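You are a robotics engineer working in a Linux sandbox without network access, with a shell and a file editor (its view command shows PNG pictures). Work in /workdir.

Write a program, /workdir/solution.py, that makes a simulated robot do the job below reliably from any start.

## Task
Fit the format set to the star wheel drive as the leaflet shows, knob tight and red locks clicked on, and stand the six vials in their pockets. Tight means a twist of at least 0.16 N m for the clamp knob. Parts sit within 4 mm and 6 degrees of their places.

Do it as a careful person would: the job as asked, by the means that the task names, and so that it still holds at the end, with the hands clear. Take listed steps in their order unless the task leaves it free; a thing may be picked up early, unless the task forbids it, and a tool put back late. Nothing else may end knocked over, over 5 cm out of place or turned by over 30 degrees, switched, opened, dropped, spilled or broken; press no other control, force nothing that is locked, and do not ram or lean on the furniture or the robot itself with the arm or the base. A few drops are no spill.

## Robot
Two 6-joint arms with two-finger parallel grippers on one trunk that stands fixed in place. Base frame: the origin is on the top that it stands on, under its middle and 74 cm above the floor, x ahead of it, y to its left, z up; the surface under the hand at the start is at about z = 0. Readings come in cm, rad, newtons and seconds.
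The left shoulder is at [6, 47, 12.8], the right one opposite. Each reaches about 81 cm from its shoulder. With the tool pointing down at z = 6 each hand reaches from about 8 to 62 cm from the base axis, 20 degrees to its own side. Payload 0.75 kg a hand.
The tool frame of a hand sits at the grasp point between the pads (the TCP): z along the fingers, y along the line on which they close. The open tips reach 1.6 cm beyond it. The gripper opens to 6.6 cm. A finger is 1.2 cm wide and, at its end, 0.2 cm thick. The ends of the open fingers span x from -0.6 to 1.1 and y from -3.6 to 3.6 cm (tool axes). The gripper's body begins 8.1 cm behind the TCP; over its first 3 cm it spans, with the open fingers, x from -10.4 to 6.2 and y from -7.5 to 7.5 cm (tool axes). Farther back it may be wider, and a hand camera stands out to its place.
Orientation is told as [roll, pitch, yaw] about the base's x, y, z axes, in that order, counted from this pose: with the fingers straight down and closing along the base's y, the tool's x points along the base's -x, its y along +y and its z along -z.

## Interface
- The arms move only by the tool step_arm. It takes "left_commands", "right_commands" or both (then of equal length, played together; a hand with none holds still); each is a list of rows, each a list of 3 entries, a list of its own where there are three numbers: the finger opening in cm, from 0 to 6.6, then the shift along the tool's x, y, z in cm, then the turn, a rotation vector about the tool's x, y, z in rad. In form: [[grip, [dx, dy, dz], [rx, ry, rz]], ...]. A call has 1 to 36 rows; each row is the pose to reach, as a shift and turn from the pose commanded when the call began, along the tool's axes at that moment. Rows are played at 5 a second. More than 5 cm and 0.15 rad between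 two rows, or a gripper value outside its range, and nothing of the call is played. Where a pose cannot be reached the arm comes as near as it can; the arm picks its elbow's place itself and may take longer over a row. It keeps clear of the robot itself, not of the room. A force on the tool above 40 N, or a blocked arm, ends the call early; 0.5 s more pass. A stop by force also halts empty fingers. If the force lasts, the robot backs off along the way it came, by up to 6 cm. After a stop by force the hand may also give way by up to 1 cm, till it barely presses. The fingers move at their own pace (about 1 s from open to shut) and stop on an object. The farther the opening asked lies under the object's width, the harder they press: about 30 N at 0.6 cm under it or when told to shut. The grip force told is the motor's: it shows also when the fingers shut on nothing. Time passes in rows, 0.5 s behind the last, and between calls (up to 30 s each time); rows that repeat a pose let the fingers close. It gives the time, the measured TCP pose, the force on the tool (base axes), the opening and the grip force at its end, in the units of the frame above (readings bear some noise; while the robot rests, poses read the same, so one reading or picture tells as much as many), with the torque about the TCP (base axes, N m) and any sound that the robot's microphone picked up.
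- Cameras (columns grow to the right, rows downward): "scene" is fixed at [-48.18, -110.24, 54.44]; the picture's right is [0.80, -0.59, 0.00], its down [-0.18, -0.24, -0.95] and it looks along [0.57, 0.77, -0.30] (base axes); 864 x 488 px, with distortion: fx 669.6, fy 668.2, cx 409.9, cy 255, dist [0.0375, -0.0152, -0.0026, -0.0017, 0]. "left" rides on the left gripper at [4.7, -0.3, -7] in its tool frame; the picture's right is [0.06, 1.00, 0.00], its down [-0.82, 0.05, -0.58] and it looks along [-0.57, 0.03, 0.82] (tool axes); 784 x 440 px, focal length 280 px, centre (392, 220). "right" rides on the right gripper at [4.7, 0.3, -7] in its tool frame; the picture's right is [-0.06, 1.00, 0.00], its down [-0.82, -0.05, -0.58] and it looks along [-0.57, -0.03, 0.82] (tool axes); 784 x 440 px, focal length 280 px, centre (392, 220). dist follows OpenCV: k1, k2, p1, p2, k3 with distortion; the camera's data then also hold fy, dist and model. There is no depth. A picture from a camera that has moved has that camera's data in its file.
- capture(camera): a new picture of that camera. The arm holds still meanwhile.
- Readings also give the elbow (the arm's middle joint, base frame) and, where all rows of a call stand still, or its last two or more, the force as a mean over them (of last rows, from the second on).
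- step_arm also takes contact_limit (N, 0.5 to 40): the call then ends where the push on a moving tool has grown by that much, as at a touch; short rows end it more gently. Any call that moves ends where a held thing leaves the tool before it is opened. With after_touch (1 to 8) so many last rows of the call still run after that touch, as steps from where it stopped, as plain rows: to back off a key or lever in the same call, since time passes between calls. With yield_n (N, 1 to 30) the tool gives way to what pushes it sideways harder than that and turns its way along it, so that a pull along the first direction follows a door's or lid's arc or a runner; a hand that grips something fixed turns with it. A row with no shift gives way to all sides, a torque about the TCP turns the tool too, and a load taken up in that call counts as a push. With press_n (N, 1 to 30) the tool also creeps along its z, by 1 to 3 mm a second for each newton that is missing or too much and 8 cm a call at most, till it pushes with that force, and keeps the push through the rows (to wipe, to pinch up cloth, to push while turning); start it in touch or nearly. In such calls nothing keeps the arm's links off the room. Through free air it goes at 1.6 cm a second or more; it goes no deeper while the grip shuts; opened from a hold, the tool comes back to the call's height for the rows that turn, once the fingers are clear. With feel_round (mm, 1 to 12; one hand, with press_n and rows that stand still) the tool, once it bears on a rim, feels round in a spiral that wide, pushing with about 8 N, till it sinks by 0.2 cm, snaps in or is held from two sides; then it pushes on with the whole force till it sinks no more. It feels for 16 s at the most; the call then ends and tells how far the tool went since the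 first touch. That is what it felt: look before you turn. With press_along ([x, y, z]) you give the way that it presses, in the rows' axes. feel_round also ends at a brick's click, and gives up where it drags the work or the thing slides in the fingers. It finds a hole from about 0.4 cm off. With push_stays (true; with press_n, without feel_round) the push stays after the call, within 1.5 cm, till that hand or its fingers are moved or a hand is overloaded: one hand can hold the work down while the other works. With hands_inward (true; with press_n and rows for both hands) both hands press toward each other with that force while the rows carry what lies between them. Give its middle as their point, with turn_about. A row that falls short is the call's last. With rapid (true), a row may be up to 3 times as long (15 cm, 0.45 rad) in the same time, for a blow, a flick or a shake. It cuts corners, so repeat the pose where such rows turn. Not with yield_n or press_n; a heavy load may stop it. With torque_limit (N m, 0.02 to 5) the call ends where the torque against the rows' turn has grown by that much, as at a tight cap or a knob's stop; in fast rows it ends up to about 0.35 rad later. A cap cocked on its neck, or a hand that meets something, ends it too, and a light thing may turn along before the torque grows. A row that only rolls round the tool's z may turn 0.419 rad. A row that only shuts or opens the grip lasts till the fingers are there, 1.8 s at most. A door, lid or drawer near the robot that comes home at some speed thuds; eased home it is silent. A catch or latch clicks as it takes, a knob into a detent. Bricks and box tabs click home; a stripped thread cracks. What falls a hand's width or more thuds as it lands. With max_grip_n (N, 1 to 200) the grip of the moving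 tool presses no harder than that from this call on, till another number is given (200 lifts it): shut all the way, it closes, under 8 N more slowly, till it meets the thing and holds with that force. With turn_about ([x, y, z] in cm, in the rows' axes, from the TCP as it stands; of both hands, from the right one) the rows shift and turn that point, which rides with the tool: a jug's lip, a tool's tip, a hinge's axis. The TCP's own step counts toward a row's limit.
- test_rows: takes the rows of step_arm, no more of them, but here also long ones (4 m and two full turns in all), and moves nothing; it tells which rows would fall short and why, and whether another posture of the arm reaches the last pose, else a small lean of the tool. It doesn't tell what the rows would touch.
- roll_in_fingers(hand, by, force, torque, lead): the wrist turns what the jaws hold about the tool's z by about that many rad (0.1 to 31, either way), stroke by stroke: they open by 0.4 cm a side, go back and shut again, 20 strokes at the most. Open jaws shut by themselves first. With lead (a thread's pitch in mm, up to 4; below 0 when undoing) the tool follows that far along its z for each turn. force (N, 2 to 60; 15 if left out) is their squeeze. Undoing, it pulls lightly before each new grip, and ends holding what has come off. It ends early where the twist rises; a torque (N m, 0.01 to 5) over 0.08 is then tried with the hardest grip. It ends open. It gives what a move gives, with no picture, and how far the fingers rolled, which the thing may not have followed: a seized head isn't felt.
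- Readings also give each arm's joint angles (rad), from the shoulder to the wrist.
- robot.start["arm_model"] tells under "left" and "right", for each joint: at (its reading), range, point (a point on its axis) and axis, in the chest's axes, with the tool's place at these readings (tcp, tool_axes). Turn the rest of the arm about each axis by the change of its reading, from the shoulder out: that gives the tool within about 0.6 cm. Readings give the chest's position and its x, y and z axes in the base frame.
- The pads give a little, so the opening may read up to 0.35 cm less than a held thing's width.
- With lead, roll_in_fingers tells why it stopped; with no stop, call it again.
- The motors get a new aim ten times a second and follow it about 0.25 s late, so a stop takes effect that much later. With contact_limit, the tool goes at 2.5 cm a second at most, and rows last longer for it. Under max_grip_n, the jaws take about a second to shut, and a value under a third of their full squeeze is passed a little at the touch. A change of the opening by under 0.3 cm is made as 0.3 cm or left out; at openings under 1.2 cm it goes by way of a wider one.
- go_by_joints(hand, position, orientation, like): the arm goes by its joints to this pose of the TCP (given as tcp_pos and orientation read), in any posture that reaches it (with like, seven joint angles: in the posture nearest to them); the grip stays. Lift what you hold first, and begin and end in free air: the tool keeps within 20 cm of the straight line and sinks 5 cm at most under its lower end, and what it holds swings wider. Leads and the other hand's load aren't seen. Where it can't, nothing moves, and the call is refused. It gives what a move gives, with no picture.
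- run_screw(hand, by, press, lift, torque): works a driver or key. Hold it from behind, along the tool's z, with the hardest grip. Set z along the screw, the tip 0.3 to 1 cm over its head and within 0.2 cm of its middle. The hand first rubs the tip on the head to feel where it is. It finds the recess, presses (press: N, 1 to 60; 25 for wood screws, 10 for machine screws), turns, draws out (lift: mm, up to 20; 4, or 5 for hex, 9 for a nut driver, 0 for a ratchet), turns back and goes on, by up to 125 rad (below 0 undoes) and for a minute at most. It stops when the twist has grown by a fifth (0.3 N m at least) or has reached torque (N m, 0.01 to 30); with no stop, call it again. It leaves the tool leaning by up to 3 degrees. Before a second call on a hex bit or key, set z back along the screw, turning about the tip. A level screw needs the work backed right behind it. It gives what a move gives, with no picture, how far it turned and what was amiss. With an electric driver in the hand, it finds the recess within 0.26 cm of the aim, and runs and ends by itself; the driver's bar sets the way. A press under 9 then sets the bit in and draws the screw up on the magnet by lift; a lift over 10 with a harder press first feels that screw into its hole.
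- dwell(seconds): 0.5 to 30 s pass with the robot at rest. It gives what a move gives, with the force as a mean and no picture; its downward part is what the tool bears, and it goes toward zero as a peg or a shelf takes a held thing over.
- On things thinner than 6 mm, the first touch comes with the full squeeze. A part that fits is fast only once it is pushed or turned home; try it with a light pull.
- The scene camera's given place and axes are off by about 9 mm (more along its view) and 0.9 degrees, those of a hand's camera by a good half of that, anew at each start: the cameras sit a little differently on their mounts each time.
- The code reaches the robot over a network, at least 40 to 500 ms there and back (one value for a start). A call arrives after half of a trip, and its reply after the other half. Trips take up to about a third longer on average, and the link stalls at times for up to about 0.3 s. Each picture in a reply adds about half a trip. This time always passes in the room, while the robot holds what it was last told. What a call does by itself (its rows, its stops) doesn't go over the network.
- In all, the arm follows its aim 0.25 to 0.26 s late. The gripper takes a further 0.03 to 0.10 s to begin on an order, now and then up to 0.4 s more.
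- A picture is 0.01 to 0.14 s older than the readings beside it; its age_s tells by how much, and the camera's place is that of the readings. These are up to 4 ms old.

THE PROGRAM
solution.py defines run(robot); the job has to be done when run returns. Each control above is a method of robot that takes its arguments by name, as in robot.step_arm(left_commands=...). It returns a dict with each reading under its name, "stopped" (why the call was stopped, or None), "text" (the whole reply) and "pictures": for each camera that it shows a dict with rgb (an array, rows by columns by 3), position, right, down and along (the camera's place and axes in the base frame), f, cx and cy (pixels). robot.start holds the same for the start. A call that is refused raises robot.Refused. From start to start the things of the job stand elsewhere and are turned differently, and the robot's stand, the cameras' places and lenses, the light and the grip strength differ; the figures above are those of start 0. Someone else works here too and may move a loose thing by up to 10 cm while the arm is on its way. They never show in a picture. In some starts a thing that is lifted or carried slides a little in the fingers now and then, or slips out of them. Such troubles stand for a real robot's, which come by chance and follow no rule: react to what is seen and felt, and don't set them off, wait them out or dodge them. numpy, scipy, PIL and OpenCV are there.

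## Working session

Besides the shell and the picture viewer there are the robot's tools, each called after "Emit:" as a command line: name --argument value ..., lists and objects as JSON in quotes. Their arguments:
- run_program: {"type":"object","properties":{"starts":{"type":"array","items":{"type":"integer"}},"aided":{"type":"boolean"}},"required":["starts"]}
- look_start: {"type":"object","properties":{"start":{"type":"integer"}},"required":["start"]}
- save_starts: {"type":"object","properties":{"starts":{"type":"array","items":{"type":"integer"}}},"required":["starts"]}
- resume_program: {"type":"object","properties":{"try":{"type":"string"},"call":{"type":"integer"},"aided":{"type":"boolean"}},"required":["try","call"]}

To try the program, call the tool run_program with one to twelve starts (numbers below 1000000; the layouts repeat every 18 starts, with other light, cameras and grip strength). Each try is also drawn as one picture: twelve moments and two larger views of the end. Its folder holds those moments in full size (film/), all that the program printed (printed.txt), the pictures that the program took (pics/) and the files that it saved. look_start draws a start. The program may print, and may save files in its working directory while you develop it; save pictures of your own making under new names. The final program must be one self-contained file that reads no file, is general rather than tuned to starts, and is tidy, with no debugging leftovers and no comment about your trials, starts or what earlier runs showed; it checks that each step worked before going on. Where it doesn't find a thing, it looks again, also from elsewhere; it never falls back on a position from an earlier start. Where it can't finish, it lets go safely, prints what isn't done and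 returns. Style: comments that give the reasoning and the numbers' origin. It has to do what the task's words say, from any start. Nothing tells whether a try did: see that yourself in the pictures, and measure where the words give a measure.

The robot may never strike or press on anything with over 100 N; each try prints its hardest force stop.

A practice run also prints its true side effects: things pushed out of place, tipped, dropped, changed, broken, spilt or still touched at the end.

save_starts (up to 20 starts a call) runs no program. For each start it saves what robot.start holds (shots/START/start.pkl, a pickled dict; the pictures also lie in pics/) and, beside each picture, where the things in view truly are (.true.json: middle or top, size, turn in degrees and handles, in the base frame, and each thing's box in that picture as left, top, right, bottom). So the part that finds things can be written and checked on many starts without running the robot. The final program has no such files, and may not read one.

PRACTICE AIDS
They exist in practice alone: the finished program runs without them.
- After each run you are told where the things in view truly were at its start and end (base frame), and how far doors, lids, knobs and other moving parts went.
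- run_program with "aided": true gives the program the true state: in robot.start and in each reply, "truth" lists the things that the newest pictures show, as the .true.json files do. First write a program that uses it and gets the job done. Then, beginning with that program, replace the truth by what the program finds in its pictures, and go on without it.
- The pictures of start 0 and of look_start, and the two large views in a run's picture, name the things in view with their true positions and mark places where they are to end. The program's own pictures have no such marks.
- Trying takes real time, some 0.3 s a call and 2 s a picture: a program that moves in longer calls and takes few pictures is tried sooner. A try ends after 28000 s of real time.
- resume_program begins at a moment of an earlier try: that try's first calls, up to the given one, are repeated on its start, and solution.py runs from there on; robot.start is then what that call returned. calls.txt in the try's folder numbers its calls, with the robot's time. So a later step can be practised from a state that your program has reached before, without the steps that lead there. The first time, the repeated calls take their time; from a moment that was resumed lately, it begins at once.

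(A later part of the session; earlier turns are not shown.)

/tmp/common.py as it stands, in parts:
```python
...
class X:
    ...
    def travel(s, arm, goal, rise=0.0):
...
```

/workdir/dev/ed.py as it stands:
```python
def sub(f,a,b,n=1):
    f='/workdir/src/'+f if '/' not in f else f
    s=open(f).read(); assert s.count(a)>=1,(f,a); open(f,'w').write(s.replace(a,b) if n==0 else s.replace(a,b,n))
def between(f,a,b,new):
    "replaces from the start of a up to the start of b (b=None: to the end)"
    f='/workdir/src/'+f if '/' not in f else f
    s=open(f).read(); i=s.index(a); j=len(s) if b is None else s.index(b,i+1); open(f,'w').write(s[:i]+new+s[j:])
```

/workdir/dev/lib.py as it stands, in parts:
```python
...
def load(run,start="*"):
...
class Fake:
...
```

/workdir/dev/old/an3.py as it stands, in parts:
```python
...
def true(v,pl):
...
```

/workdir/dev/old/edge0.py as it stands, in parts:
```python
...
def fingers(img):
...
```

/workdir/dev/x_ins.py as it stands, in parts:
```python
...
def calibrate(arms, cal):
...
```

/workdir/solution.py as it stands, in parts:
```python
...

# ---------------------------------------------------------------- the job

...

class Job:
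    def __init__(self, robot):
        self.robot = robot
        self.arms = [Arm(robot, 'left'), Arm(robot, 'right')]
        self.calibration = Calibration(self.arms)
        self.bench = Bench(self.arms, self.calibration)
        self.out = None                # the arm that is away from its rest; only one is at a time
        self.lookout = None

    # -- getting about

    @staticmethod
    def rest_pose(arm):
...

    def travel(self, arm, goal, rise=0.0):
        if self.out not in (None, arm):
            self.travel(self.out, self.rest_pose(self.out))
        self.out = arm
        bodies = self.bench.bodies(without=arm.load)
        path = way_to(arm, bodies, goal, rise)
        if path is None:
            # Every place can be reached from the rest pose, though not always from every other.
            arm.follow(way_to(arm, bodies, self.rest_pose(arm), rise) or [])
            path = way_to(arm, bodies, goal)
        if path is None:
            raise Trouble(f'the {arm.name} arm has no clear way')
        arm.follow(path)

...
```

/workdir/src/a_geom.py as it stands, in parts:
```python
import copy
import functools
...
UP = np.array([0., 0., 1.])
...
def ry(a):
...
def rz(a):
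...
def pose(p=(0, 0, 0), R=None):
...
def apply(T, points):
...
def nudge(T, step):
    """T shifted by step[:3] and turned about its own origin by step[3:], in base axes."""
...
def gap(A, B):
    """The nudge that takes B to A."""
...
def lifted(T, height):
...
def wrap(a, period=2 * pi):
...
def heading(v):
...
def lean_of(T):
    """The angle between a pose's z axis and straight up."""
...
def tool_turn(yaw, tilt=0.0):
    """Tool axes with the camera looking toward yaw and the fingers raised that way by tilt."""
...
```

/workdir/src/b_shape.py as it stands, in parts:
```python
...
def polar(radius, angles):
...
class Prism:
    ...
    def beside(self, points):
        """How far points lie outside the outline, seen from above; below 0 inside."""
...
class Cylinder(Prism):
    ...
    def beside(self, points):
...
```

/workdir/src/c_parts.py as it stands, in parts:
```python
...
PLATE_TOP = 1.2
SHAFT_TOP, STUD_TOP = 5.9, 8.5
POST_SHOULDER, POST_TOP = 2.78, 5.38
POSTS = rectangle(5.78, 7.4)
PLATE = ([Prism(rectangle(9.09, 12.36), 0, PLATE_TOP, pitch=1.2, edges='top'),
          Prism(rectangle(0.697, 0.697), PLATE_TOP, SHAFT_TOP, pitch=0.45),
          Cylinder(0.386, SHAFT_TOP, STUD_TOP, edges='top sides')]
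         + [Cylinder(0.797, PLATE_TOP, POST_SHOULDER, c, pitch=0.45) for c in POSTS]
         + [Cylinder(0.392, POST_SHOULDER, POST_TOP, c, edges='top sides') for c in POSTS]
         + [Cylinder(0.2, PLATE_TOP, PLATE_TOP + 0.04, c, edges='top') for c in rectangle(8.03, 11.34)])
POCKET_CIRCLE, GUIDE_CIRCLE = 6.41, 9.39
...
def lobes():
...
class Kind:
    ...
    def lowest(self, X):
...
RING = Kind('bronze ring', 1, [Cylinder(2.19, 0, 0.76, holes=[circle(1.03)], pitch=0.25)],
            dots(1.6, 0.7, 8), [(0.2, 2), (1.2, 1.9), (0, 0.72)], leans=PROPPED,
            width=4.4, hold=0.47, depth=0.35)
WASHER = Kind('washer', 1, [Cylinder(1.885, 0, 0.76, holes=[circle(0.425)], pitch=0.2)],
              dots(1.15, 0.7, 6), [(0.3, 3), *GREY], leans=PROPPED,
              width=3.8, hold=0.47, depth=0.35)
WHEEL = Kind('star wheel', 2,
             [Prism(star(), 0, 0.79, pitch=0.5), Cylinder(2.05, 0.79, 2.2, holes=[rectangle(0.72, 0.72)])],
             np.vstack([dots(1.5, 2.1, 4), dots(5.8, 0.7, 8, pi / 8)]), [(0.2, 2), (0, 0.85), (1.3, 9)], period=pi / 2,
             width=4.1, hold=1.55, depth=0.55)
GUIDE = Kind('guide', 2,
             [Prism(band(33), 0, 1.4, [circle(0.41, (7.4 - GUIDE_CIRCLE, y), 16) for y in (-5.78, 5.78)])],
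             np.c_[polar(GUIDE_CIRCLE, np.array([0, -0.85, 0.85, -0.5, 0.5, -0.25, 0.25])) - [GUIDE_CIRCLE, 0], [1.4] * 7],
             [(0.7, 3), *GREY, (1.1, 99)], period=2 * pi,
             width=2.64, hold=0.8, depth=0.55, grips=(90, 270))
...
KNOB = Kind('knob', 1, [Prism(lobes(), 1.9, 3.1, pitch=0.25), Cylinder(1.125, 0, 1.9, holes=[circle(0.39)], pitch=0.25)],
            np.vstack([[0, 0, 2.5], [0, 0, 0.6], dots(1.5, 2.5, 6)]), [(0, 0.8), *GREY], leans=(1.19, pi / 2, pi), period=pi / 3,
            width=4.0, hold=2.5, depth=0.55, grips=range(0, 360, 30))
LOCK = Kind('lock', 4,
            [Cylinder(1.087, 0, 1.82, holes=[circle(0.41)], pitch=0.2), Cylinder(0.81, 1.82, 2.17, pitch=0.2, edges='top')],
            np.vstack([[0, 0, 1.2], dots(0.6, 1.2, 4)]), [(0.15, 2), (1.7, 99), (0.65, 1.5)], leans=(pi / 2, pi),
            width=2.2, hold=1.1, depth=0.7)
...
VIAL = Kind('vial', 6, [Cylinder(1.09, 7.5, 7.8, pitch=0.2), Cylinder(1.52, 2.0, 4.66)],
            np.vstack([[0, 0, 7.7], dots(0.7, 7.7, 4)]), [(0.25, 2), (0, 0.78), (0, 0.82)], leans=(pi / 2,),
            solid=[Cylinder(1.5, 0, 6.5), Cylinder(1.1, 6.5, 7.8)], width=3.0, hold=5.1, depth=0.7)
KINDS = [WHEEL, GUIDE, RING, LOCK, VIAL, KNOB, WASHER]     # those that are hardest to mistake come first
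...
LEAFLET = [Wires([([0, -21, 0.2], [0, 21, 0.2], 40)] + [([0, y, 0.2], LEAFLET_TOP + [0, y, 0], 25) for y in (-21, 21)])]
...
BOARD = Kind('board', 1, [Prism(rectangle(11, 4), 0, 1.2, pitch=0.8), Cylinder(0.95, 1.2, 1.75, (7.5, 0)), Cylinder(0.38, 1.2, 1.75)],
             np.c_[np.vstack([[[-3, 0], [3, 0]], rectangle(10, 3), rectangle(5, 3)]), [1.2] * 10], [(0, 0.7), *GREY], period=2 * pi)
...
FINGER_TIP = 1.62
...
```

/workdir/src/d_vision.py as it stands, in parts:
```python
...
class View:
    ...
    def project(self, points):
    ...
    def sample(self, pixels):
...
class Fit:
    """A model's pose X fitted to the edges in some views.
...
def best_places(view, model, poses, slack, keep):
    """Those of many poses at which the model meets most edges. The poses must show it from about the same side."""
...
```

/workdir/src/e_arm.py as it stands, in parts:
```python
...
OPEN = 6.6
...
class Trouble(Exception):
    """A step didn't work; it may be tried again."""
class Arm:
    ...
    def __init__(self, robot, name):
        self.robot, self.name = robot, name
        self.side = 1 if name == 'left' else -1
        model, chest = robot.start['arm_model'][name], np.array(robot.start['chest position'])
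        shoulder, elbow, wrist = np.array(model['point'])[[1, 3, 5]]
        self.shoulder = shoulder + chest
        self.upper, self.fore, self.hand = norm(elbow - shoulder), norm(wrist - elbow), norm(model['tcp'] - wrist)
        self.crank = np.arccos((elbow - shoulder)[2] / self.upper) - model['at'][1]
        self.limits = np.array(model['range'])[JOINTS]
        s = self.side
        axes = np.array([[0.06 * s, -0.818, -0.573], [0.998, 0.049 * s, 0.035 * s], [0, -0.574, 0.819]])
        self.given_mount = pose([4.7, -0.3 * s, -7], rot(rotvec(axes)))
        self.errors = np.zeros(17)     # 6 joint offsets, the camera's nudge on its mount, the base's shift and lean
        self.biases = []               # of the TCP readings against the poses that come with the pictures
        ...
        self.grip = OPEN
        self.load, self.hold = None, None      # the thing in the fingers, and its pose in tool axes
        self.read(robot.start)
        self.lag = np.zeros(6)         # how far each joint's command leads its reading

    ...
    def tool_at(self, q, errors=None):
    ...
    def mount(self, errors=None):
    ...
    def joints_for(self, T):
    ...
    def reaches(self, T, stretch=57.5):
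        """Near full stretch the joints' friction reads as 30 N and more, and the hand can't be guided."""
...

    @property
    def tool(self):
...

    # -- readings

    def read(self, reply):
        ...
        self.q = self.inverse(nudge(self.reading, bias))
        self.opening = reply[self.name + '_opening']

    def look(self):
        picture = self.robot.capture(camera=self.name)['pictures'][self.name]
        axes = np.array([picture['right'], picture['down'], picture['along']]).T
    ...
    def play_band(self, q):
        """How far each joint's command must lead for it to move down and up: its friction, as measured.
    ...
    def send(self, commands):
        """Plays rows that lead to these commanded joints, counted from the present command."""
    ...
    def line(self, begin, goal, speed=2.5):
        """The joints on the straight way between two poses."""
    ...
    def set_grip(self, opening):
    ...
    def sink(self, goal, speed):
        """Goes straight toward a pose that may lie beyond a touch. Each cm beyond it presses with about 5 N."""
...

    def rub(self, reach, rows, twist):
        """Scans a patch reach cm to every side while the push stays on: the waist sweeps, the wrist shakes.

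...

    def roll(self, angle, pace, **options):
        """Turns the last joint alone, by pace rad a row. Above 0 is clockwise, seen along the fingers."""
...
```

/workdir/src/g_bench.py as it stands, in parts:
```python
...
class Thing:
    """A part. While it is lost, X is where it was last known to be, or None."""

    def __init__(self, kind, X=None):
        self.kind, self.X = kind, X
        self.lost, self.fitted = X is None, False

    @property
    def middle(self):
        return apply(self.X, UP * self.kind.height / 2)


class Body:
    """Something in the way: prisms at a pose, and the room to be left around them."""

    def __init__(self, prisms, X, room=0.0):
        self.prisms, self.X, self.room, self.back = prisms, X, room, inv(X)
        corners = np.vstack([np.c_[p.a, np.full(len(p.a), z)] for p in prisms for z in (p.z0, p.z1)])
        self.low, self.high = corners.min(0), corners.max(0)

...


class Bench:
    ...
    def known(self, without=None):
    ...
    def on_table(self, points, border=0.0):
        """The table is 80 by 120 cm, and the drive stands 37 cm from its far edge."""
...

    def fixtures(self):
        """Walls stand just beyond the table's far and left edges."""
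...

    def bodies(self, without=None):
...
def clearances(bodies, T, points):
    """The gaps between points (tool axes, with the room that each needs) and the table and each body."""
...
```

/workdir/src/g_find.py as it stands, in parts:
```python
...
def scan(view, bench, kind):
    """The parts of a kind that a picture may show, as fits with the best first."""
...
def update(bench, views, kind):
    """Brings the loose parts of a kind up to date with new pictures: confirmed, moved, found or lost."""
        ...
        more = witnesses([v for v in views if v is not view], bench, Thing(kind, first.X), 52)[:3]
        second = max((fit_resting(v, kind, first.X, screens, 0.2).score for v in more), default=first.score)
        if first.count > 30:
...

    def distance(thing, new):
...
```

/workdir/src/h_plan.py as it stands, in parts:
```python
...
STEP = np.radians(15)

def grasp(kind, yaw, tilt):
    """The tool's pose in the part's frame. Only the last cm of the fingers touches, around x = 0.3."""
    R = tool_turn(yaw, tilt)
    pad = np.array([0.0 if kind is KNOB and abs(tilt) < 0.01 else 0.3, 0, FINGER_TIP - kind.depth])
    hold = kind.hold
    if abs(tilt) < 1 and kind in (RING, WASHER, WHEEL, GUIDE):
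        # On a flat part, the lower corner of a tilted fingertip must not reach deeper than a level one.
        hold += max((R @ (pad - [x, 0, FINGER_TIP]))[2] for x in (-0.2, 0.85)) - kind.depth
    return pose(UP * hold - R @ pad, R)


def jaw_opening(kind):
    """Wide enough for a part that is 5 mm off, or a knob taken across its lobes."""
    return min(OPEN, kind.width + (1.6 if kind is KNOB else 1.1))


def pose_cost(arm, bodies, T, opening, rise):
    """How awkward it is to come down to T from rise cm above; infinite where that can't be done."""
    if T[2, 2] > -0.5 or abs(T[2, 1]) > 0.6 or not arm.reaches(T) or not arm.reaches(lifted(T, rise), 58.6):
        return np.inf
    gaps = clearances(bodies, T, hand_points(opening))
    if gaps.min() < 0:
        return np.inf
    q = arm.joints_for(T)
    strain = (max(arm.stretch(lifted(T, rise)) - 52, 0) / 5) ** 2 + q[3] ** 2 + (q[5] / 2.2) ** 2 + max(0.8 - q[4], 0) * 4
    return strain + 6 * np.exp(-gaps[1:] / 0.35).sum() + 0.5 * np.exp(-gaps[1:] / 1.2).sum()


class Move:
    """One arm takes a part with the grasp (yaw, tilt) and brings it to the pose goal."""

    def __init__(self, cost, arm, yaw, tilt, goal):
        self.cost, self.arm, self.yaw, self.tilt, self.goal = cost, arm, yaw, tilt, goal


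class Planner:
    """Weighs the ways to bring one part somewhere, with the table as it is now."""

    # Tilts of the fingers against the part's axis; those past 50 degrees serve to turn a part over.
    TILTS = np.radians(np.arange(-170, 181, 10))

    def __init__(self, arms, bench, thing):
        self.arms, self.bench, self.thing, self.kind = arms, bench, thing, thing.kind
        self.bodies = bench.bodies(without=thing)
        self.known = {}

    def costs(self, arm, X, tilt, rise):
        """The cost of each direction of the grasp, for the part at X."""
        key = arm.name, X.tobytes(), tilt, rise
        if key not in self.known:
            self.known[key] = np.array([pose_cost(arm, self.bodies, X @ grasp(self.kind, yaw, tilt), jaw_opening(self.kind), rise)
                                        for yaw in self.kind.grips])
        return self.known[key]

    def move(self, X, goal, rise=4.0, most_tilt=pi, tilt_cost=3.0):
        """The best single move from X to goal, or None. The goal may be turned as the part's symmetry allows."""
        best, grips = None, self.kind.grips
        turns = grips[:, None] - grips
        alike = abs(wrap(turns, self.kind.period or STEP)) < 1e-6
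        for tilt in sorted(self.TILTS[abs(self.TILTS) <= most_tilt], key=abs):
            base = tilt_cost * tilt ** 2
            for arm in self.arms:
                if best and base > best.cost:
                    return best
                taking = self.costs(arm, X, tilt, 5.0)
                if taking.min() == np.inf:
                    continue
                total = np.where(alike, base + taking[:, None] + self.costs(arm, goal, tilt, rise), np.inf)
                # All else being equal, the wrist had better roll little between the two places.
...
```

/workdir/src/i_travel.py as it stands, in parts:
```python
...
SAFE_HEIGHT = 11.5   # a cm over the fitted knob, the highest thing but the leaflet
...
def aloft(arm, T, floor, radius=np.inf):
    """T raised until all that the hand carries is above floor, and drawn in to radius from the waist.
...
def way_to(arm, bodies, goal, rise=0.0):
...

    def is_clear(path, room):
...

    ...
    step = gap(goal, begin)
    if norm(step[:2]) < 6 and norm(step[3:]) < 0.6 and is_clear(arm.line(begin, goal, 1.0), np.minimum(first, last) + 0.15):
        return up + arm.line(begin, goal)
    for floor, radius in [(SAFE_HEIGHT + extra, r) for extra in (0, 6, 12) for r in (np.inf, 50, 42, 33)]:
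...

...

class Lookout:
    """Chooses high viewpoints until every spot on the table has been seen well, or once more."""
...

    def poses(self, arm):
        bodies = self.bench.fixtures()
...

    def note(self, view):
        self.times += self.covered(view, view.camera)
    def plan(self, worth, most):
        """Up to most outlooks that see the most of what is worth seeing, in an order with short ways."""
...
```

```bash
cd /workdir/dev; python3 - <<'E'
from ed import *
between('h_plan.py','def grasp(','def pose_cost','''def grasp(kind, yaw, tilt):
    """The tool's pose in the part's frame. Only the last cm of the fingers touches, around x = 0.3.

    An upright knob is taken on the tool's axis, so that the wrist can turn it.
    """
    R = tool_turn(yaw, tilt)
    pad = np.array([0.0 if kind is KNOB and abs(tilt) < 0.01 else 0.3, 0, FINGER_TIP - kind.depth])
    hold = 0.7 if by_boss(kind, tilt) else kind.hold
    if abs(tilt) < 1 and kind in (RING, WASHER, WHEEL, GUIDE):
        # On a flat part, the lower corner of a tilted fingertip must not reach deeper than a level one.
        hold += max((R @ (pad - [x, 0, FINGER_TIP]))[2] for x in (-0.2, 0.85)) - kind.depth
    return pose(UP * hold - R @ pad, R)


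def by_boss(kind, tilt):
    """A knob that stands on its head is taken by the boss."""
    return kind is KNOB and abs(tilt) > 2


def grip_width(kind, tilt):
    return 2.25 if by_boss(kind, tilt) else kind.width


def jaw_opening(kind, tilt):
    """Wide enough for a part that is 5 mm off, or a knob taken across its lobes."""
    return min(OPEN, grip_width(kind, tilt) + (1.6 if kind is KNOB else 1.1))


''')
between('h_plan.py','class Move:',None,'''class Move:
    """One arm takes a part with the grasp (yaw, tilt) and brings it to the pose goal."""

    def __init__(self, cost, thing, arm, yaw, tilt, goal):
        self.cost, self.thing, self.arm, self.tilt, self.goal = cost, thing, arm, tilt, goal
        self.grasp = grasp(thing.kind, yaw, tilt)
        self.width, self.opening = grip_width(thing.kind, tilt), jaw_opening(thing.kind, tilt)


def cheapest(moves):
    return min(filter(None, moves), key=lambda move: move.cost, default=None)


class Planner:
    """Weighs the ways to bring one part somewhere, with the table as it is now.

    After a failure the costs are shaken by up to whim, so that the next try goes another way.
    """

    # Tilts of the fingers against the part's axis; those past 50 degrees serve to turn a part over.
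    TILTS = np.radians(np.arange(-170, 181, 10))

    def __init__(self, arms, bench, thing, whim=0):
        self.arms, self.bench, self.thing, self.kind = arms, bench, thing, thing.kind
        self.whim, self.dice = whim, np.random.default_rng(whim)
        self.bodies = bench.bodies(without=thing)
        self.known = {}

    def costs(self, arm, X, tilt, rise):
        """The cost of each direction of the grasp, for the part at X."""
        key = arm.name, X.tobytes(), tilt, rise
        if key not in self.known:
            costs = np.array([pose_cost(arm, self.bodies, X @ grasp(self.kind, yaw, tilt), jaw_opening(self.kind, tilt), rise)
                              for yaw in self.kind.grips])
            if self.kind is KNOB and not by_boss(KNOB, tilt):
                # Every other direction meets two lobes head on: that will do for carrying, but not for turning.
                costs[1::2] += 0.5 if tilt else np.inf
            self.known[key] = costs + self.whim * self.dice.random(len(costs))
        return self.known[key]

    def move(self, X, goal, rise=4.0, most_tilt=pi):
        """The best single move from X to goal, or None. The goal may be turned as the part's symmetry allows."""
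        best, grips = None, self.kind.grips
        turns = grips[:, None] - grips
        alike = abs(wrap(turns, self.kind.period or STEP)) < 1e-6
        # Upright fingers hold best; a part that lies over needs them tilted anyway.
        tilt_cost = 3.0 if max(lean_of(X), lean_of(goal)) < 0.8 else 0.0
        for tilt in sorted(self.TILTS[abs(self.TILTS) <= most_tilt], key=abs):
            base = tilt_cost * tilt ** 2
            for arm in self.arms:
                if best and base > best.cost:
                    return best
                taking = self.costs(arm, X, tilt, 5.0)
                if taking.min() == np.inf:
                    continue
                total = np.where(alike, base + taking[:, None] + self.costs(arm, goal, tilt, rise), np.inf)
                # All else being equal, the wrist had better roll little between the two places.
                total = total + 0.1 * abs(wrap(heading(goal[:3, 0]) - heading(X[:3, 0]) - turns))
                i, j = np.unravel_index(total.argmin(), total.shape)
                if total[i, j] < (best.cost if best else np.inf):
                    best = Move(total[i, j], self.thing, arm, grips[i], tilt, goal @ pose(R=rz(-turns[i, j])))
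        return best

    def to_seat(self, seat, X=None):
        """The move into a seat. The fingers tilt by 40 degrees at most there, and not at all for the knob."""
        return self.move(self.thing.X if X is None else X, seat.X, seat.top + 0.8 - seat.X[2, 3], 0.7 * (self.kind is not KNOB))

    def free_places(self):
        """Places on the bare table with room for the part and the fingers, 5 cm apart, within easy reach first."""
        grid = np.array([[x, y, 0.5] for x in np.arange(8, 60, 1.5) for y in np.arange(-45, 45, 1.5)])
        room = np.min([prism.distance(apply(body.back, grid)) - body.room for body in self.bodies for prism in body.prisms], 0)
        need = 4.0 if self.kind is GUIDE else self.kind.radius + 1.2
        places = []
        for k in np.argsort(-room):
            if room[k] > need and self.bench.on_table(grid[k], 8) and all(norm(grid[k] - grid[j]) > 5 for j in places):
                places.append(k)
        places.sort(key=lambda k: norm(grid[k] - self.bench.drive[:3, 3]) - 4 * min(room[k] - need, 5))
        return grid[places] * [1, 1, 0]

    def has_room(self, X):
        skin = np.c_[self.kind.skin, np.zeros(len(self.kind.skin))]
        return clearances(self.bodies, X, skin)[1:].min() > 1.0

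    def via(self, turns, onward):
        """The best move to a free place, in one of these turns, from which onward(pose) finds a next move."""
        moves = []
        for place in self.free_places():
            for R in turns:
                Y = pose(place - R @ UP * self.kind.height / 2 * [1, 1, 0] - UP * self.kind.lowest(pose(R=R))[2], R)
                first = self.has_room(Y) and self.move(self.thing.X, Y)
                second = first and onward(Y)
                if second:
                    first.cost += second.cost
                    moves.append(first)
            if len(moves) >= 6:
                break
        return cheapest(moves)

    def stopover(self, seat):
        """A move to the table that brings the part nearer to being fitted, or None.

        One move turns a part by about 100 degrees at most, so one that stands on its head is laid down first.
        """
        yaws = [rz(k * pi / 6) for k in range(12)]
        move = self.via(yaws if self.kind is GUIDE else yaws[:1], lambda Y: self.to_seat(seat, Y))
        if move or pi / 2 not in self.kind.leans:
            return move
        return self.via([R @ ry(pi / 2) @ rz(pi / 6) for R in yaws], lambda Y: self.move(Y, pose([*Y[:2, 3], 0])))


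''')
sub('i_travel.py','''is_clear(arm.line(begin, goal, 1.0), np.minimum(first, last) + 0.15):
        return up + arm.line(begin, goal)''','''is_clear(arm.line(begin, goal, 1.0), np.minimum(first, last) + 0.1):
        return up + arm.line(begin, goal, 1.5)''')
sub('i_travel.py',"norm(step[:2]) < 6 and","norm(step[:2]) < 8 and")
between('i_travel.py','class Lookout:','    def poses(','''def stand_off(arm, T, floor):
    """The pose 8 cm back along the fingers, and above floor: from there the camera sees what lies at T."""
    back = T @ pose([0, 0, -8])
    raised = aloft(arm, back, floor)
    return back if raised is None else raised


class Lookout:
    """Chooses high viewpoints from which given spots on the table can be seen well."""

    def __init__(self, bench, samples):
        """samples holds a view of each arm with open fingers: it tells which pixels they cover."""
        self.bench = bench
        spots = np.array([[x, y, 1] for x in np.arange(-14, 80, 2.5) for y in np.arange(-66, 68, 2.5)])
        room = np.min([prism.distance(apply(body.back, spots)) for body in bench.fixtures()[1:] for prism in body.prisms], 0)
        self.spots = spots[bench.on_table(spots, 1) & (room > 1)]
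        self.outlooks = [(view.arm, T, self.covered(view, T @ view.arm.mount()))
                         for view in samples for T in self.poses(view.arm)]

''')
between('i_travel.py','    def note(',None,'''    def plan(self, wanted, most, earlier=()):
        """Up to most outlooks that see the most of the wanted spots, in an order with short ways.

        They keep 8 cm from the earlier views, so that what was hidden there comes into sight.
        """
        fresh = [o for o in self.outlooks if all(norm(o[1][:3, 3] - view.tool[:3, 3]) > 8 for view in earlier)]
        left, chosen = wanted.copy(), []
        while fresh and len(chosen) < most:
            # Of equal ones, the nearest to the spots is the best.
            arm, T, covered = max(fresh, key=lambda o: (1 - norm(self.spots[left & o[2]] - o[1][:3, 3], axis=1) / 150).sum())
            if (left & covered).sum() < max(1, wanted.sum() // 200):
                break
            chosen.append((arm, T))
            left &= ~covered
        return sorted(chosen, key=lambda c: (c[0].side, c[0].side * c[0].joints_for(c[1])[0]))


''')
sub('g_find.py',"default=first.score)","default=first.score - 0.15)")
sub('g_bench.py','''class Body:''','''class Seat:
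    """Where a part goes on the drive. It is brought in above top, and meets the fit at mouth."""

    def __init__(self, kind, X, mouth, top=None):
        self.kind, self.X, self.mouth, self.top = kind, X, mouth, top or mouth
        self.thing = None


def seats_on(drive):
    """The seats in the leaflet's order."""
    seats = [Seat(kind, lifted(drive, z), SHAFT_TOP, STUD_TOP) for kind, z in ((RING, PLATE_TOP), (WHEEL, 2.0), (WHEEL, 4.2))]
    seats += [Seat(WASHER, lifted(drive, 6.4), STUD_TOP), Seat(KNOB, lifted(drive, KNOB_START), STUD_TOP)]
    seats += [Seat(GUIDE, drive @ pose([0, side * GUIDE_CIRCLE, 2.8], rz(side * pi / 2)), POST_TOP) for side in (1, -1)]
    seats += [Seat(LOCK, drive @ pose([*post, 4.2]), POST_TOP) for post in POSTS]
    pockets = polar(POCKET_CIRCLE, np.radians([45, 90, 135, -45, -90, -135]))
    return seats + [Seat(VIAL, drive @ pose([*pocket, PLATE_TOP]), 5.0) for pocket in pockets]


class Body:''')
sub('c_parts.py',"POST_SHOULDER, POST_TOP =","KNOB_START, KNOB_HOME = 8.0, 7.25      # where the knob's thread takes, and where it meets the washer\nPOST_SHOULDER, POST_TOP =")
sub('g_bench.py','''    def fixtures(self):''','''    def on_drive(self, thing):
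        return PLATE[0].beside(apply(inv(self.drive) @ thing.X, thing.kind.skin)).min() < -0.5

    def fixtures(self):''')
sub('e_arm.py',"        self.load, self.hold = None, None      # the thing in the fingers, and its pose in tool axes\n",
"        self.load = self.hold = self.width = None      # the thing in the fingers, its pose in tool axes, its width\n        self.heard = ''                # the sounds since this was last emptied\n")
sub('e_arm.py',"        self.opening = reply[self.name + '_opening']\n","        self.opening = reply[self.name + '_opening']\n        self.twist = float(np.dot(reply[self.name + '_ft_torque'], -self.reading[:3, 2]))     # against a clockwise roll\n        self.heard += reply.get('heard') or ''\n")
sub('e_arm.py','''    # -- readings
''','''    @property
    def held(self):
        """The pose of the thing in the fingers."""
        return self.tool @ self.hold

    @property
    def grips(self):
        """Whether the fingers stand as wide as the thing: the pads give by up to 0.35 cm."""
        return -0.65 < self.opening - self.width < 0.5

    # -- readings
''')
sub('e_arm.py','''    def rub(self''','''    def push(self, depth):
        """Lowers the command by depth cm more."""
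        command = self.tool_at(self.q + self.lag)
        return self.send([self.joints_for(lifted(command, -depth * k / 3)) for k in (1, 2, 3)])

    def relax(self):
        """Takes the push off, so that the hand stays where it is when the fingers open."""
        eased = np.clip(self.lag, *self.play_band(self.q))
        return self.send([self.q + self.lag + (eased - self.lag) * k / 2 for k in (1, 2)])

    def rub(self''')
s=open('/workdir/src/m_job.py').read()
s=s.replace('''class Job:
    def __init__(self, robot):
        self.robot = robot
''','''class Cell:
    """The two arms at the table: getting about, and finding out where everything is."""

    def __init__(self, robot):
''').replace("# ---------------------------------------------------------------- the job","# ---------------------------------------------------------------- looking around")
s=s.rstrip()+'''

    # -- finding the parts

    def look_at(self, wanted, most, earlier=()):
        """Pictures of the wanted spots, from above."""
        views = []
        for arm, T in self.lookout.plan(wanted, most, earlier):
            self.travel(arm, T, opening=OPEN)
            views.append(arm.look())
        return views

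    def survey(self):
        """Finds the drive, the leaflet, the board and the parts."""
        bench, views = self.bench, self.calibrate()
        # The leaflet stands behind the drive.
        bench.leaflet = max((Fit(views, LEAFLET, bench.drive @ pose([x, 0, 0]), [2, 2, 0.05, 0.002, 0.002, 0.05],
                                 spreads=(8, 6, 4, 3, 2, 1.5, 1)) for x in (15, 17, 19, 21)), key=lambda fit: fit.quality).X
        self.lookout = Lookout(bench, [views[0], views[-1]])
        seen = [self.lookout.covered(view, view.camera) for view in views]
        for arm in self.arms:
            # Most of what a camera sees of the table is bare.
            arm.grey = np.median(np.vstack([view.sample(view.project(self.lookout.spots[covered])[None])[0]
                                            for view, covered in zip(views, seen) if view.arm is arm and covered.any()]), 0)
        views += self.look_at(~np.any(seen, 0), 12)
        boards = [fit for view in views for fit in scan(view, bench, BOARD)]
        if boards:
            bench.board = max(boards, key=lambda fit: fit.quality ** 3 * fit.count).X
        for kind in KINDS:
            update(bench, views, kind)

    def search(self, kind):
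        """Looks for the lost parts of a kind: near where they were, then farther and farther off."""
        views, spots = [], self.lookout.spots
        for radius, most in ((5, 1), (13, 2), (13, 2), (30, 5), (200, 14)):
            lost = [t for t in self.bench.loose(kind) if t.lost]
            if lost:
                near = [norm(spots - t.X[:3, 3], axis=1) < radius + t.X[2, 3] for t in lost if t.X is not None]
                if near or radius > 100:
                    new = self.look_at(np.any(near, 0) if radius < 100 else np.ones(len(spots), bool), most, views)
                    update(self.bench, new, kind)
                    views += new
        for thing in self.bench.loose(kind):
            thing.sought = thing.lost


'''
s=s.replace('''    def travel(self, arm, goal, rise=0.0):
        if self.out not in (None, arm):
            self.travel(self.out, self.rest_pose(self.out))
        self.out = arm
''','''    def travel(self, arm, goal, rise=0.0, opening=None):
        """Takes an arm to goal on a clear way, after the other one has gone to its rest."""
        if self.out not in (None, arm):
            self.travel(self.out, self.rest_pose(self.out))
        self.out = arm
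        if opening:
            arm.grip = opening
''')
open('/workdir/src/m_job.py','w').write(s)
sub('g_bench.py',"        self.lost, self.fitted = X is None, False\n","        self.lost, self.sought, self.fitted = X is None, False, False\n")
E
git -C /workdir status >/dev/null 2>&1 || (cd /workdir; git init -q . ; printf 'runs/\nshots/\nviz/\nstart0/\n__pycache__/\n' > .gitignore); mv ../src/m_job.py ../src/j_cell.py
cat > ../src/m_job.py <<'E'
# ---------------------------------------------------------------- the job

TIGHT = 0.26         # N m over the free run: the 0.16 that is asked, and the 0.1 that the wrist's friction may hide
VIAL_TOP = 8.6       # the hand looks for a part from over the highest loose thing, a standing vial


class Job(Cell):
    def __init__(self, robot):
        super().__init__(robot)
        self.seats = []

    # -- handling a part

    def take(self, move):
        """Looks at the part from close by, and shuts the fingers on it if it is still where the plan has it."""
        arm, thing, planned = move.arm, move.thing, move.thing.X
        self.travel(arm, stand_off(arm, planned @ move.grasp, VIAL_TOP), opening=OPEN)
        view = arm.look()
        for kind in dict.fromkeys([thing.kind, VIAL]):
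            update(self.bench, [view], kind)
        step = gap(thing.X, planned)
        if thing.lost or norm(step[:3]) > 1.5 or norm(step[3:]) > 0.3:
            raise Trouble('it is not where it was')
        self.travel(arm, thing.X @ move.grasp, opening=move.opening)
        stopped = arm.set_grip(0)['stopped']
        arm.width = move.width
        if stopped or not arm.grips:
            arm.set_grip(move.opening)
            raise Trouble('the fingers missed it')
        arm.load, arm.hold = thing, inv(arm.tool) @ thing.X

    def check_hold(self, arm):
        """Measures how the part sits in the fingers; it may have slid, or turned about the pads."""
        kind, view = arm.load.kind, arm.look()
        if not arm.grips:
            raise Trouble('it has slipped out of the fingers')
        pad = pose([0.3, 0, FINGER_TIP - kind.depth])
        spins = np.linspace(-0.12, 0.12, 5) * (4 if kind is KNOB else 1) if kind.period else [0]
        turned = [pad @ pose(R=ry(pitch)) @ inv(pad) @ arm.hold @ pose(R=rz(spin))
                  for pitch in np.arange(-0.4, 0.41, 0.1) for spin in spins]
        poses = [view.tool @ pose([x, 0, z]) @ H for x in np.arange(-1, 1.1, 0.2) for z in np.arange(-0.8, 1.3, 0.2) for H in turned]
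        sigma = [0.2, 0.1, 0.2, 0.02, 0.1, 0.03]
        screens = self.bench.screens(without=arm.load)
        fits = [Fit([view], kind.model, X, sigma, screens, axes=view.tool[:3, :3])
                for X in [view.tool @ arm.hold, *best_places(view, kind.model, poses, 3, 5)]]
        # As a rule it hasn't moved, so another place has to fit clearly better.
        fit = max(fits, key=lambda fit: fit.quality + 0.04 * (fit is fits[0]))
        if fit.quality < 0.35:
            raise Trouble('it is not to be seen in the fingers')
        arm.hold = inv(view.tool) @ fit.X
        return view

    def let_go(self, arm, X, opening):
        """Leaves the part at X, and backs off to where the camera sees it."""
        arm.relax()
        arm.set_grip(opening)
        arm.load.X, arm.load = X, None
        self.travel(arm, stand_off(arm, arm.tool, SAFE_HEIGHT), rise=3.5)
        arm.set_grip(OPEN)

    def put_down(self, arm, X):
        """Sets the part down at X with a light touch."""
        self.travel(arm, lifted(X, 3) @ inv(arm.hold), rise=4)
        with contextlib.suppress(Trouble):
            self.check_hold(arm)
        if not arm.grips:
            raise Trouble('it has slipped out of the fingers')
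        arm.move(lifted(X, 1) @ inv(arm.hold), 1.5)
        arm.sink(lifted(X, -0.3) @ inv(arm.hold), 0.5)
        self.let_go(arm, X, min(arm.width + 1.1, OPEN))

    def free_hand(self):
        """After trouble: puts back what the hand still holds, or notes where it fell, and lifts the hand."""
        arm = self.out
        if arm.load and arm.grips:
            return self.put_down(arm, arm.load.X)
        if arm.load:
            arm.load.X, arm.load.lost = lifted(arm.held, -arm.load.kind.lowest(arm.held)[2]), True
            arm.load = None
        if arm.grip == 0:
            arm.relax()
            arm.set_grip(min(arm.opening + 1.1, OPEN))
        if apply(arm.tool, UP * FINGER_TIP)[2] < VIAL_TOP - 1:
            self.travel(arm, stand_off(arm, arm.tool, SAFE_HEIGHT), rise=3.5)

    # -- fitting a part

    def aim(self, view, seat, goal):
        """The goal, set right by what this very picture shows of the plate, or for a vial of the upper wheel."""
        arm, wheel = view.arm, self.seats[2].thing if seat.kind is VIAL else None
        model, X = (WHEEL.model, wheel.X) if wheel else (PLATE, self.bench.drive)
        screens = [(t.kind.solid, t.X) for t in self.bench.things if t.fitted and t is not wheel]
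        fit = Fit([view], model, X, [0.1, 0.1, 0.03, 0.002, 0.002, 0.02 if wheel else 0.004],
                  screens + [(seat.kind.solid, view.tool @ arm.hold)])
        if fit.quality < 0.5:
            return goal
        shift = apply(fit.X @ inv(X), goal[:3, 3]) - goal[:3, 3]
        return nudge(goal, np.r_[shift[:2], 0, 0, 0, gap(fit.X, X)[5]])

    def descend(self, arm, seat, goal):
        """Lowers the part a cm at a time, so that it never presses with much over 5 N; where it catches, it is rubbed in."""
        twist = 0.02 * (seat.kind in (WHEEL, GUIDE))
        while arm.grips and not self.is_down(arm, seat):
            before = arm.held[2, 3]
            aim = max(min(before - 1, seat.mouth - 0.7), goal[2, 3] - 0.4)
            arm.sink(lifted(goal, aim - goal[2, 3]) @ inv(arm.hold), 0.4)
            caught = min(before, seat.mouth) - 0.3
            for reach, rows in ((0.2, 18), (0.35, 36)):
                if arm.held[2, 3] > caught and not self.is_down(arm, seat):
                    arm.rub(reach, rows, twist)
            if arm.held[2, 3] > caught:
                return

    @staticmethod
    def is_down(arm, seat):
        """A lock stops about 0.4 cm short of its seat until it is pressed."""
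        return arm.held[2, 3] < seat.X[2, 3] + (0.65 if seat.kind is LOCK else 0.25)

    def insert(self, arm, seat, goal):
        def over(height):
            return lifted(goal, height - goal[2, 3]) @ inv(arm.hold)

        entered = norm(gap(arm.held, goal)[:2]) < 0.4 and arm.held[2, 3] < seat.mouth - 0.3
        for attempt in range(3):
            if attempt:
                arm.relax()
                arm.move(lifted(arm.tool, seat.top + 1.5 - arm.held[2, 3]), 1.5)
            elif not entered:
                self.travel(arm, over(seat.top + 1.5), rise=4)
            if attempt or not entered:
                aimed = self.aim(self.check_hold(arm), seat, goal)
                if not arm.reaches(over(goal[2, 3]), 59):
                    raise Trouble('it has turned too far in the fingers')
                if seat.top > seat.mouth or norm(gap(arm.held, goal)[:2]) > 0.5:
                    arm.move(lifted(aimed, seat.top + 0.8 - goal[2, 3]) @ inv(arm.hold), 1.5)
                arm.move(lifted(aimed, seat.mouth + 0.4 - goal[2, 3]) @ inv(arm.hold), 1.5)
            arm.heard = ''
            self.descend(arm, seat, goal if entered and not attempt else aimed)
            # The arm's height alone doesn't tell, as the part may have been pushed up between the fingers.
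            self.check_hold(arm)
            if self.is_down(arm, seat):
                return
        arm.relax()
        arm.move(lifted(arm.tool, seat.top + 1.5 - arm.held[2, 3]), 1.5)
        raise Trouble("it doesn't go in")

    def click(self, arm):
        """Presses a lock home, with 2 N more at each step and 25 N at the most."""
        for _ in range(10):
            if 'snap' in arm.heard or 'click' in arm.heard:
                return True
            arm.push(0.4)
        return False

    def screw(self, arm, opening):
        """Turns the knob on, stroke by stroke, until the twist says that it is tight.

        Six turns lie between the thread's start and the washer. The fingers go back by whole sixths of a
        turn, so that they meet the lobes alike each time.
        """
        free = []
        for stroke in range(14):
            if arm.q[5] < 2.0:
                stopped = arm.roll(2.3 - arm.q[5], 0.25, torque_limit=0.12)['stopped']
                if not stopped:
                    free.append(arm.twist)
            # A stop by torque springs back, so the last bit goes in small steps that don't stop.
            running = np.median(free) if free else 0.1
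            for step in range(20):
                if arm.q[5] > 2.9 or not (stopped and step < 5 or arm.twist > running + 0.05):
                    break
                arm.roll(0.06, 0.06)
                if arm.twist > running + TIGHT:
                    return True
            if arm.q[5] > 1.0:
                arm.relax()
                arm.set_grip(opening)
                arm.roll(-pi / 3 * ((arm.q[5] + 2.95) // (pi / 3)), 0.4)
                arm.set_grip(0)
                if not arm.grips:
                    break
        return False

    def fit(self, move, seat):
        """Brings the part that the hand has taken into its seat, makes it fast, lets go and checks that it sits."""
        arm, thing, goal, fast = move.arm, move.thing, move.goal, True
        self.insert(arm, seat, goal)
        if seat.kind is LOCK:
            fast = self.click(arm)
        if seat.kind is KNOB:
            # From the first turn on the knob hangs on its thread and must not be lifted.
            thing.X, arm.load = goal, None
            fast = self.screw(arm, move.opening)
            arm.load, goal = thing, lifted(goal, KNOB_HOME - KNOB_START)
        self.let_go(arm, goal, move.opening)
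        thing.X, thing.lost = self.seen_at([arm.look()], thing, goal)
        if thing.lost or not fast:
            raise Trouble("it doesn't sit as it should" if fast else "it isn't fast")
        thing.fitted, seat.thing = True, thing

    def seen_at(self, views, thing, goal):
        """The part's pose as the pictures show it, and whether it is missing from the goal: 4 mm and 6 degrees are allowed."""
        kind, screens = thing.kind, self.bench.screens(without=thing)
        spins = np.arange(0, pi / 3, 0.15) if kind is KNOB else [0]
        fit = max((Fit([view], kind.model, goal @ pose(R=rz(spin)), [0.1, 0.1, 0.15, 0.015, 0.015, 0.05], screens)
                   for view in views for spin in spins), key=lambda fit: fit.quality * (fit.count > 20))
        step = gap(fit.X, goal)
        if fit.quality < 0.4 or norm(step[:2]) > 0.4 or abs(step[2]) > 0.4 or lean_of(fit.X) > 0.1:
            return goal, True
        # Only the turn about its axis is free; the rest is known better from the seat.
        return goal @ pose(R=rz(heading((inv(goal) @ fit.X)[:3, 0]))), False

    # -- the order of things

    def next_move(self, seat, whim):
        """The next move toward filling a seat, and whether it is the last one."""
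        def planner(thing):
            return Planner(self.arms, self.bench, thing, whim)

        def aside(thing):
            return planner(thing).stopover(next(s for s in self.seats if s.kind is thing.kind and not s.thing))

        loose = [t for t in self.bench.loose() if not t.lost]
        on_drive = [t for t in loose if self.bench.on_drive(t)]
        move = cheapest(aside(t) for t in on_drive if t.kind is not seat.kind)
        if move:
            return move, False
        things = [t for t in on_drive if t.kind is seat.kind] or [t for t in loose if t.kind is seat.kind]
        if not things:
            raise Trouble('it is not to be found')
        direct = cheapest(planner(t).to_seat(seat) for t in things)
        if direct and direct.cost < 10 + 2 * whim:
            return direct, True
        # Setting a part down on the way costs time, but both moves may then be easy ones.
        move = cheapest(aside(t) for t in things)
        if direct and (not move or direct.cost < move.cost + 3):
            return direct, True
        # Where the fingers can't get at a part, a neighbour makes room.
        neighbours = [t for t in loose if t not in things and min(norm(t.middle - u.middle) for u in things) < 14]
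        neighbours.sort(key=lambda t: min(norm(t.middle - u.middle) for u in things))
        move = move or next(filter(None, map(aside, neighbours)), None)
        if not move:
            raise Trouble('no hand can get at it')
        return move, False

    def fill(self, seat):
        troubles = 0
        for _ in range(16):
            try:
                self.free_hand()
                for kind in KINDS:
                    # A lost part of another kind is sought once, as it may now stand in the way.
                    if any(t.lost and (kind is seat.kind or not t.sought) for t in self.bench.loose(kind)):
                        self.search(kind)
                move, last = self.next_move(seat, troubles // 2 * 2)
                self.take(move)
                if last:
                    return self.fit(move, seat)
                self.put_down(move.arm, move.goal)
            except Trouble as trouble:
                print(f'{seat.kind.name}: {trouble}')
                troubles += 1
                if troubles == 9:
                    break
        raise Trouble(f'the {seat.kind.name} could not be fitted')

    def follow_wheels(self):
        """The wheels have 3 degrees of play on the shaft, so the pockets are taken from how they stand now."""
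        wheels = [seat.thing for seat in self.seats if seat.kind is WHEEL]
        views = self.look_at(norm(self.lookout.spots - self.bench.drive[:3, 3], axis=1) < 8, 1)
        for wheel in wheels:
            wheel.X = self.seen_at(views, wheel, wheel.X)[0]
        drive = self.bench.drive
        turn = np.mean([wrap(gap(wheel.X, drive)[5], pi / 4) for wheel in wheels])
        for seat, turned in zip(self.seats, seats_on(drive @ pose(R=rz(turn)))):
            if seat.kind is VIAL:
                seat.X = turned.X

    def do(self):
        self.survey()
        self.seats = seats_on(self.bench.drive)
        for seat in self.seats:
            if seat is self.seats[-VIAL.count]:
                self.follow_wheels()
            self.fill(seat)

    def finish(self):
        """Empties the hand, takes it to its rest and tells what is left undone."""
        if self.out:
            for step in (self.free_hand, self.free_hand, lambda: self.travel(self.out, self.rest_pose(self.out), opening=OPEN)):
                with contextlib.suppress(Trouble):
                    step()
        left = [seat.kind.name for seat in self.seats if not seat.thing] if self.seats else ['everything']
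        print('not done: ' + ', '.join(left) if left else 'the format set is fitted')


def run(robot):
    job = Job(robot)
    try:
        job.do()
    except Trouble as trouble:
        print(f'giving up: {trouble}')
    job.finish()
E
sed -i 's/^import copy$/import contextlib\nimport copy/' ../src/a_geom.py
cat > sim.py <<'E'
from lib import *
NAMES={'bronze thrust ring':RING,'thick steel washer':WASHER,'star wheel':WHEEL,'curved guide':GUIDE,'clamp knob':KNOB,'quick lock':LOCK,'test vial':VIAL}
DR={0:(28,-4),5:(28,-4),3:(33,1),8:(33,1),14:(33,1),15:(33,1),10:(38,6)}
def truth_things(th):
    out=[]
    for t in th:
        k=NAMES[t['name']]; R=rz(np.radians(t['yaw']))@ry(np.radians(t['tilt']))@rz(pi/6*(0<t['tilt']<170)); X=pose(np.array(t['centre'])-R@UP*k.height/2,R)
        if k is GUIDE: X=X@pose([1.75,0,0])
        out.append(Thing(k,X)); out[-1].t=t
    return out
def world(s):
    S=pickle.load(open(f'/workdir/shots/{s}/start.pkl','rb')); job=Job(Fake(S)); job.calibration.place=np.r_[DR.get(s,(38,-4)),0.]
    b=job.bench; b.leaflet=b.drive@pose([17,0,0]); th=[]
    for c in ('scene','left','right'):
        T=json.load(open(f'/workdir/shots/{s}/pics/000_{c}.true.json')); T=T if isinstance(T,list) else T['things']
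        th+=[t for t in T if t['name'] in NAMES and not any(t['centre']==u['centre'] for u in th)]
    try: b.board=pickle.load(open(f'/tmp/board{s}.pkl','rb'))
    except FileNotFoundError: pass
    b.things=truth_things(th); job.seats=seats_on(b.drive); return job
if __name__=='__main__':
  import sys
  for s in map(int,sys.argv[1:]):
    job=world(s); b=job.bench; t0=time.time(); line=[]
    for seat in job.seats:
        if not b.loose(seat.kind): continue
        txt=''
        for k in range(6):
            try: m,last=job.next_move(seat,0)
            except Trouble as e: txt+='FAIL'; break
            m.thing.X=m.goal
            if last: txt+='%s%.0f/%.0f'%(m.arm.name[0].upper(),m.tilt*57.3,m.cost); m.thing.fitted=True; seat.thing=m.thing; break
            txt+='[%s %s%.0f/%.0f(%.0f,%.0f)%.0f]'%(m.thing.kind.name[:4],m.arm.name[0],m.tilt*57.3,m.cost,*m.goal[:2,3],lean_of(m.goal)*57.3)
        line.append(seat.kind.name[:2]+':'+txt)
    print(s,'%.0fs'%(time.time()-t0),' '.join(line),flush=True)
E
export OMP_NUM_THREADS=1; (timeout 550 python3 sim.py 8 12 0 10 15 5 > /tmp/a.txt 2>&1 & timeout 550 python3 sim.py 14 7 9 1 2 6 > /tmp/b.txt 2>&1; wait); cat /tmp/a.txt /tmp/b.txt
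```

```text
8 31s br:L-20/10 st:L10/3 st:L10/3 wa:L10/9 kn:[knob l140/10(32,23)90][knob l-40/8(16,18)0]L0/3 gu:[guid r0/9(16,4)0]L0/6 gu:R0/6 lo:L0/6 lo:L10/7 lo:R20/7 vi:R20/7 vi:L30/8 vi:R10/11 vi:R10/5 vi:R10/5 vi:R-20/9
12 13s br:L20/9 st:L20/4 st:L20/5 wa:R10/4 kn:[knob l30/7(22,-4)0]R0/3 gu:[guid r0/9(20,2)0]L10/6 gu:R0/7 lo:L10/7 lo:R10/7 lo:R0/5 vi:R20/6 vi:L20/5 vi:R-10/8 vi:R0/5 vi:R10/5 vi:R30/9
0 19s br:L20/10 st:L10/3 st:L10/4 wa:L10/5 kn:[knob l-20/6(14,-10)0]R0/2 gu:R10/9 gu:R0/6 lo:L0/5 lo:R0/5 lo:R-10/7 vi:R10/5 vi:R0/6 vi:R-10/7 vi:R10/4 vi:R-10/7 vi:R-20/11
10 27s br:[knob l0/5(12,14)0]L0/8 st:L10/3 st:L0/3 wa:L0/5 kn:L0/3 gu:[guid r20/10(18,12)0]L0/6 gu:R0/8 lo:L0/5 lo:L0/8 lo:R20/14 vi:L10/5 vi:L10/5 vi:[vial r0/9(22,-2)0]L10/7 vi:R20/7 vi:R10/5 vi:R20/8
15 51s br:[wash r10/9(18,6)0]L-30/12 st:L10/3 st:L10/3 wa:L10/4 kn:[knob l-10/6(16,10)0]L0/3 gu:[guid r10/10(16,10)0]L0/6 gu:R0/6 lo:L0/5 lo:L0/5 lo:R0/5 vi:R20/7 vi:[vial r0/7(14,3)0]L10/5 vi:R10/11 vi:R10/5 vi:R10/5 vi:R20/7
5 21s br:R0/11 st:L10/3 st:L10/4 wa:L-20/7 kn:[knob l0/6(12,-4)0]R0/3 gu:R10/9 gu:FAIL lo:L-20/7 lo:R0/6 lo:R-20/5 vi:R10/5 vi:R0/6 vi:R-10/7 vi:R0/4 vi:R10/4 vi:R-20/8
14 47s br:L10/7 st:L10/3 st:L10/3 wa:L10/5 kn:[knob l140/12(12,10)90][knob l60/8(35,24)0]L0/3 gu:[guid r0/9(14,3)0]L10/7 gu:R0/6 lo:L0/7 lo:R20/8 lo:R-30/11 vi:R20/7 vi:[vial r0/6(17,-2)0]L10/4 vi:R10/11 vi:R10/5 vi:R10/5 vi:R20/7
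7 16s br:L30/10 st:L20/4 st:L20/5 wa:L20/6 kn:[knob l-10/6(16,2)0]R0/3 gu:[guid r0/9(20,-9)0]L10/7 gu:R0/6 lo:L20/7 lo:R20/7 lo:R30/15 vi:R20/7 vi:R-40/9 vi:R-10/8 vi:R-10/5 vi:R10/5 vi:R-10/8
9 27s br:L20/8 st:L20/4 st:R30/5 wa:L20/6 kn:[knob l0/5(17,2)0]R0/3 gu:[guid r0/9(17,2)0]L10/6 gu:R0/8 lo:[lock r0/9(17,2)0]L10/7 lo:R10/9 lo:R20/16 vi:R20/6 vi:L20/5 vi:R-10/8 vi:R10/5 vi:R10/5 vi:R10/7
1 28s br:L20/8 st:L20/4 st:L20/5 wa:L20/6 kn:[knob l0/5(22,-2)0]R0/3 gu:[guid r-10/8(17,-4)0]L10/6 gu:R0/6 lo:[lock r0/9(22,-6)0]L20/7 lo:R10/6 lo:R30/14 vi:R20/6 vi:R-40/9 vi:R-10/8 vi:R10/5 vi:R10/5 vi:R-30/12
2 15s br:L20/8 st:L20/4 st:R20/4 wa:L20/6 kn:[knob l10/5(23,0)0]R0/3 gu:[guid r0/8(18,3)0]L10/6 gu:R0/6 lo:L30/9 lo:L20/9 lo:R30/12 vi:R20/6 vi:R-40/9 vi:R-10/8 vi:R0/5 vi:R10/4 vi:R10/7
6 23s br:[wash l10/9(20,2)0]L20/8 st:L20/4 st:R30/4 wa:R10/4 kn:[knob l0/5(23,0)0]R0/3 gu:[guid r0/8(18,3)0]L10/6 gu:[vial r0/8(23,0)0]R0/6 lo:L20/7 lo:R10/6 lo:R0/5 lo:R0/5 vi:R20/6 vi:L30/7 vi:R-10/8 vi:R10/5 vi:R10/5bash: git: command not found
```

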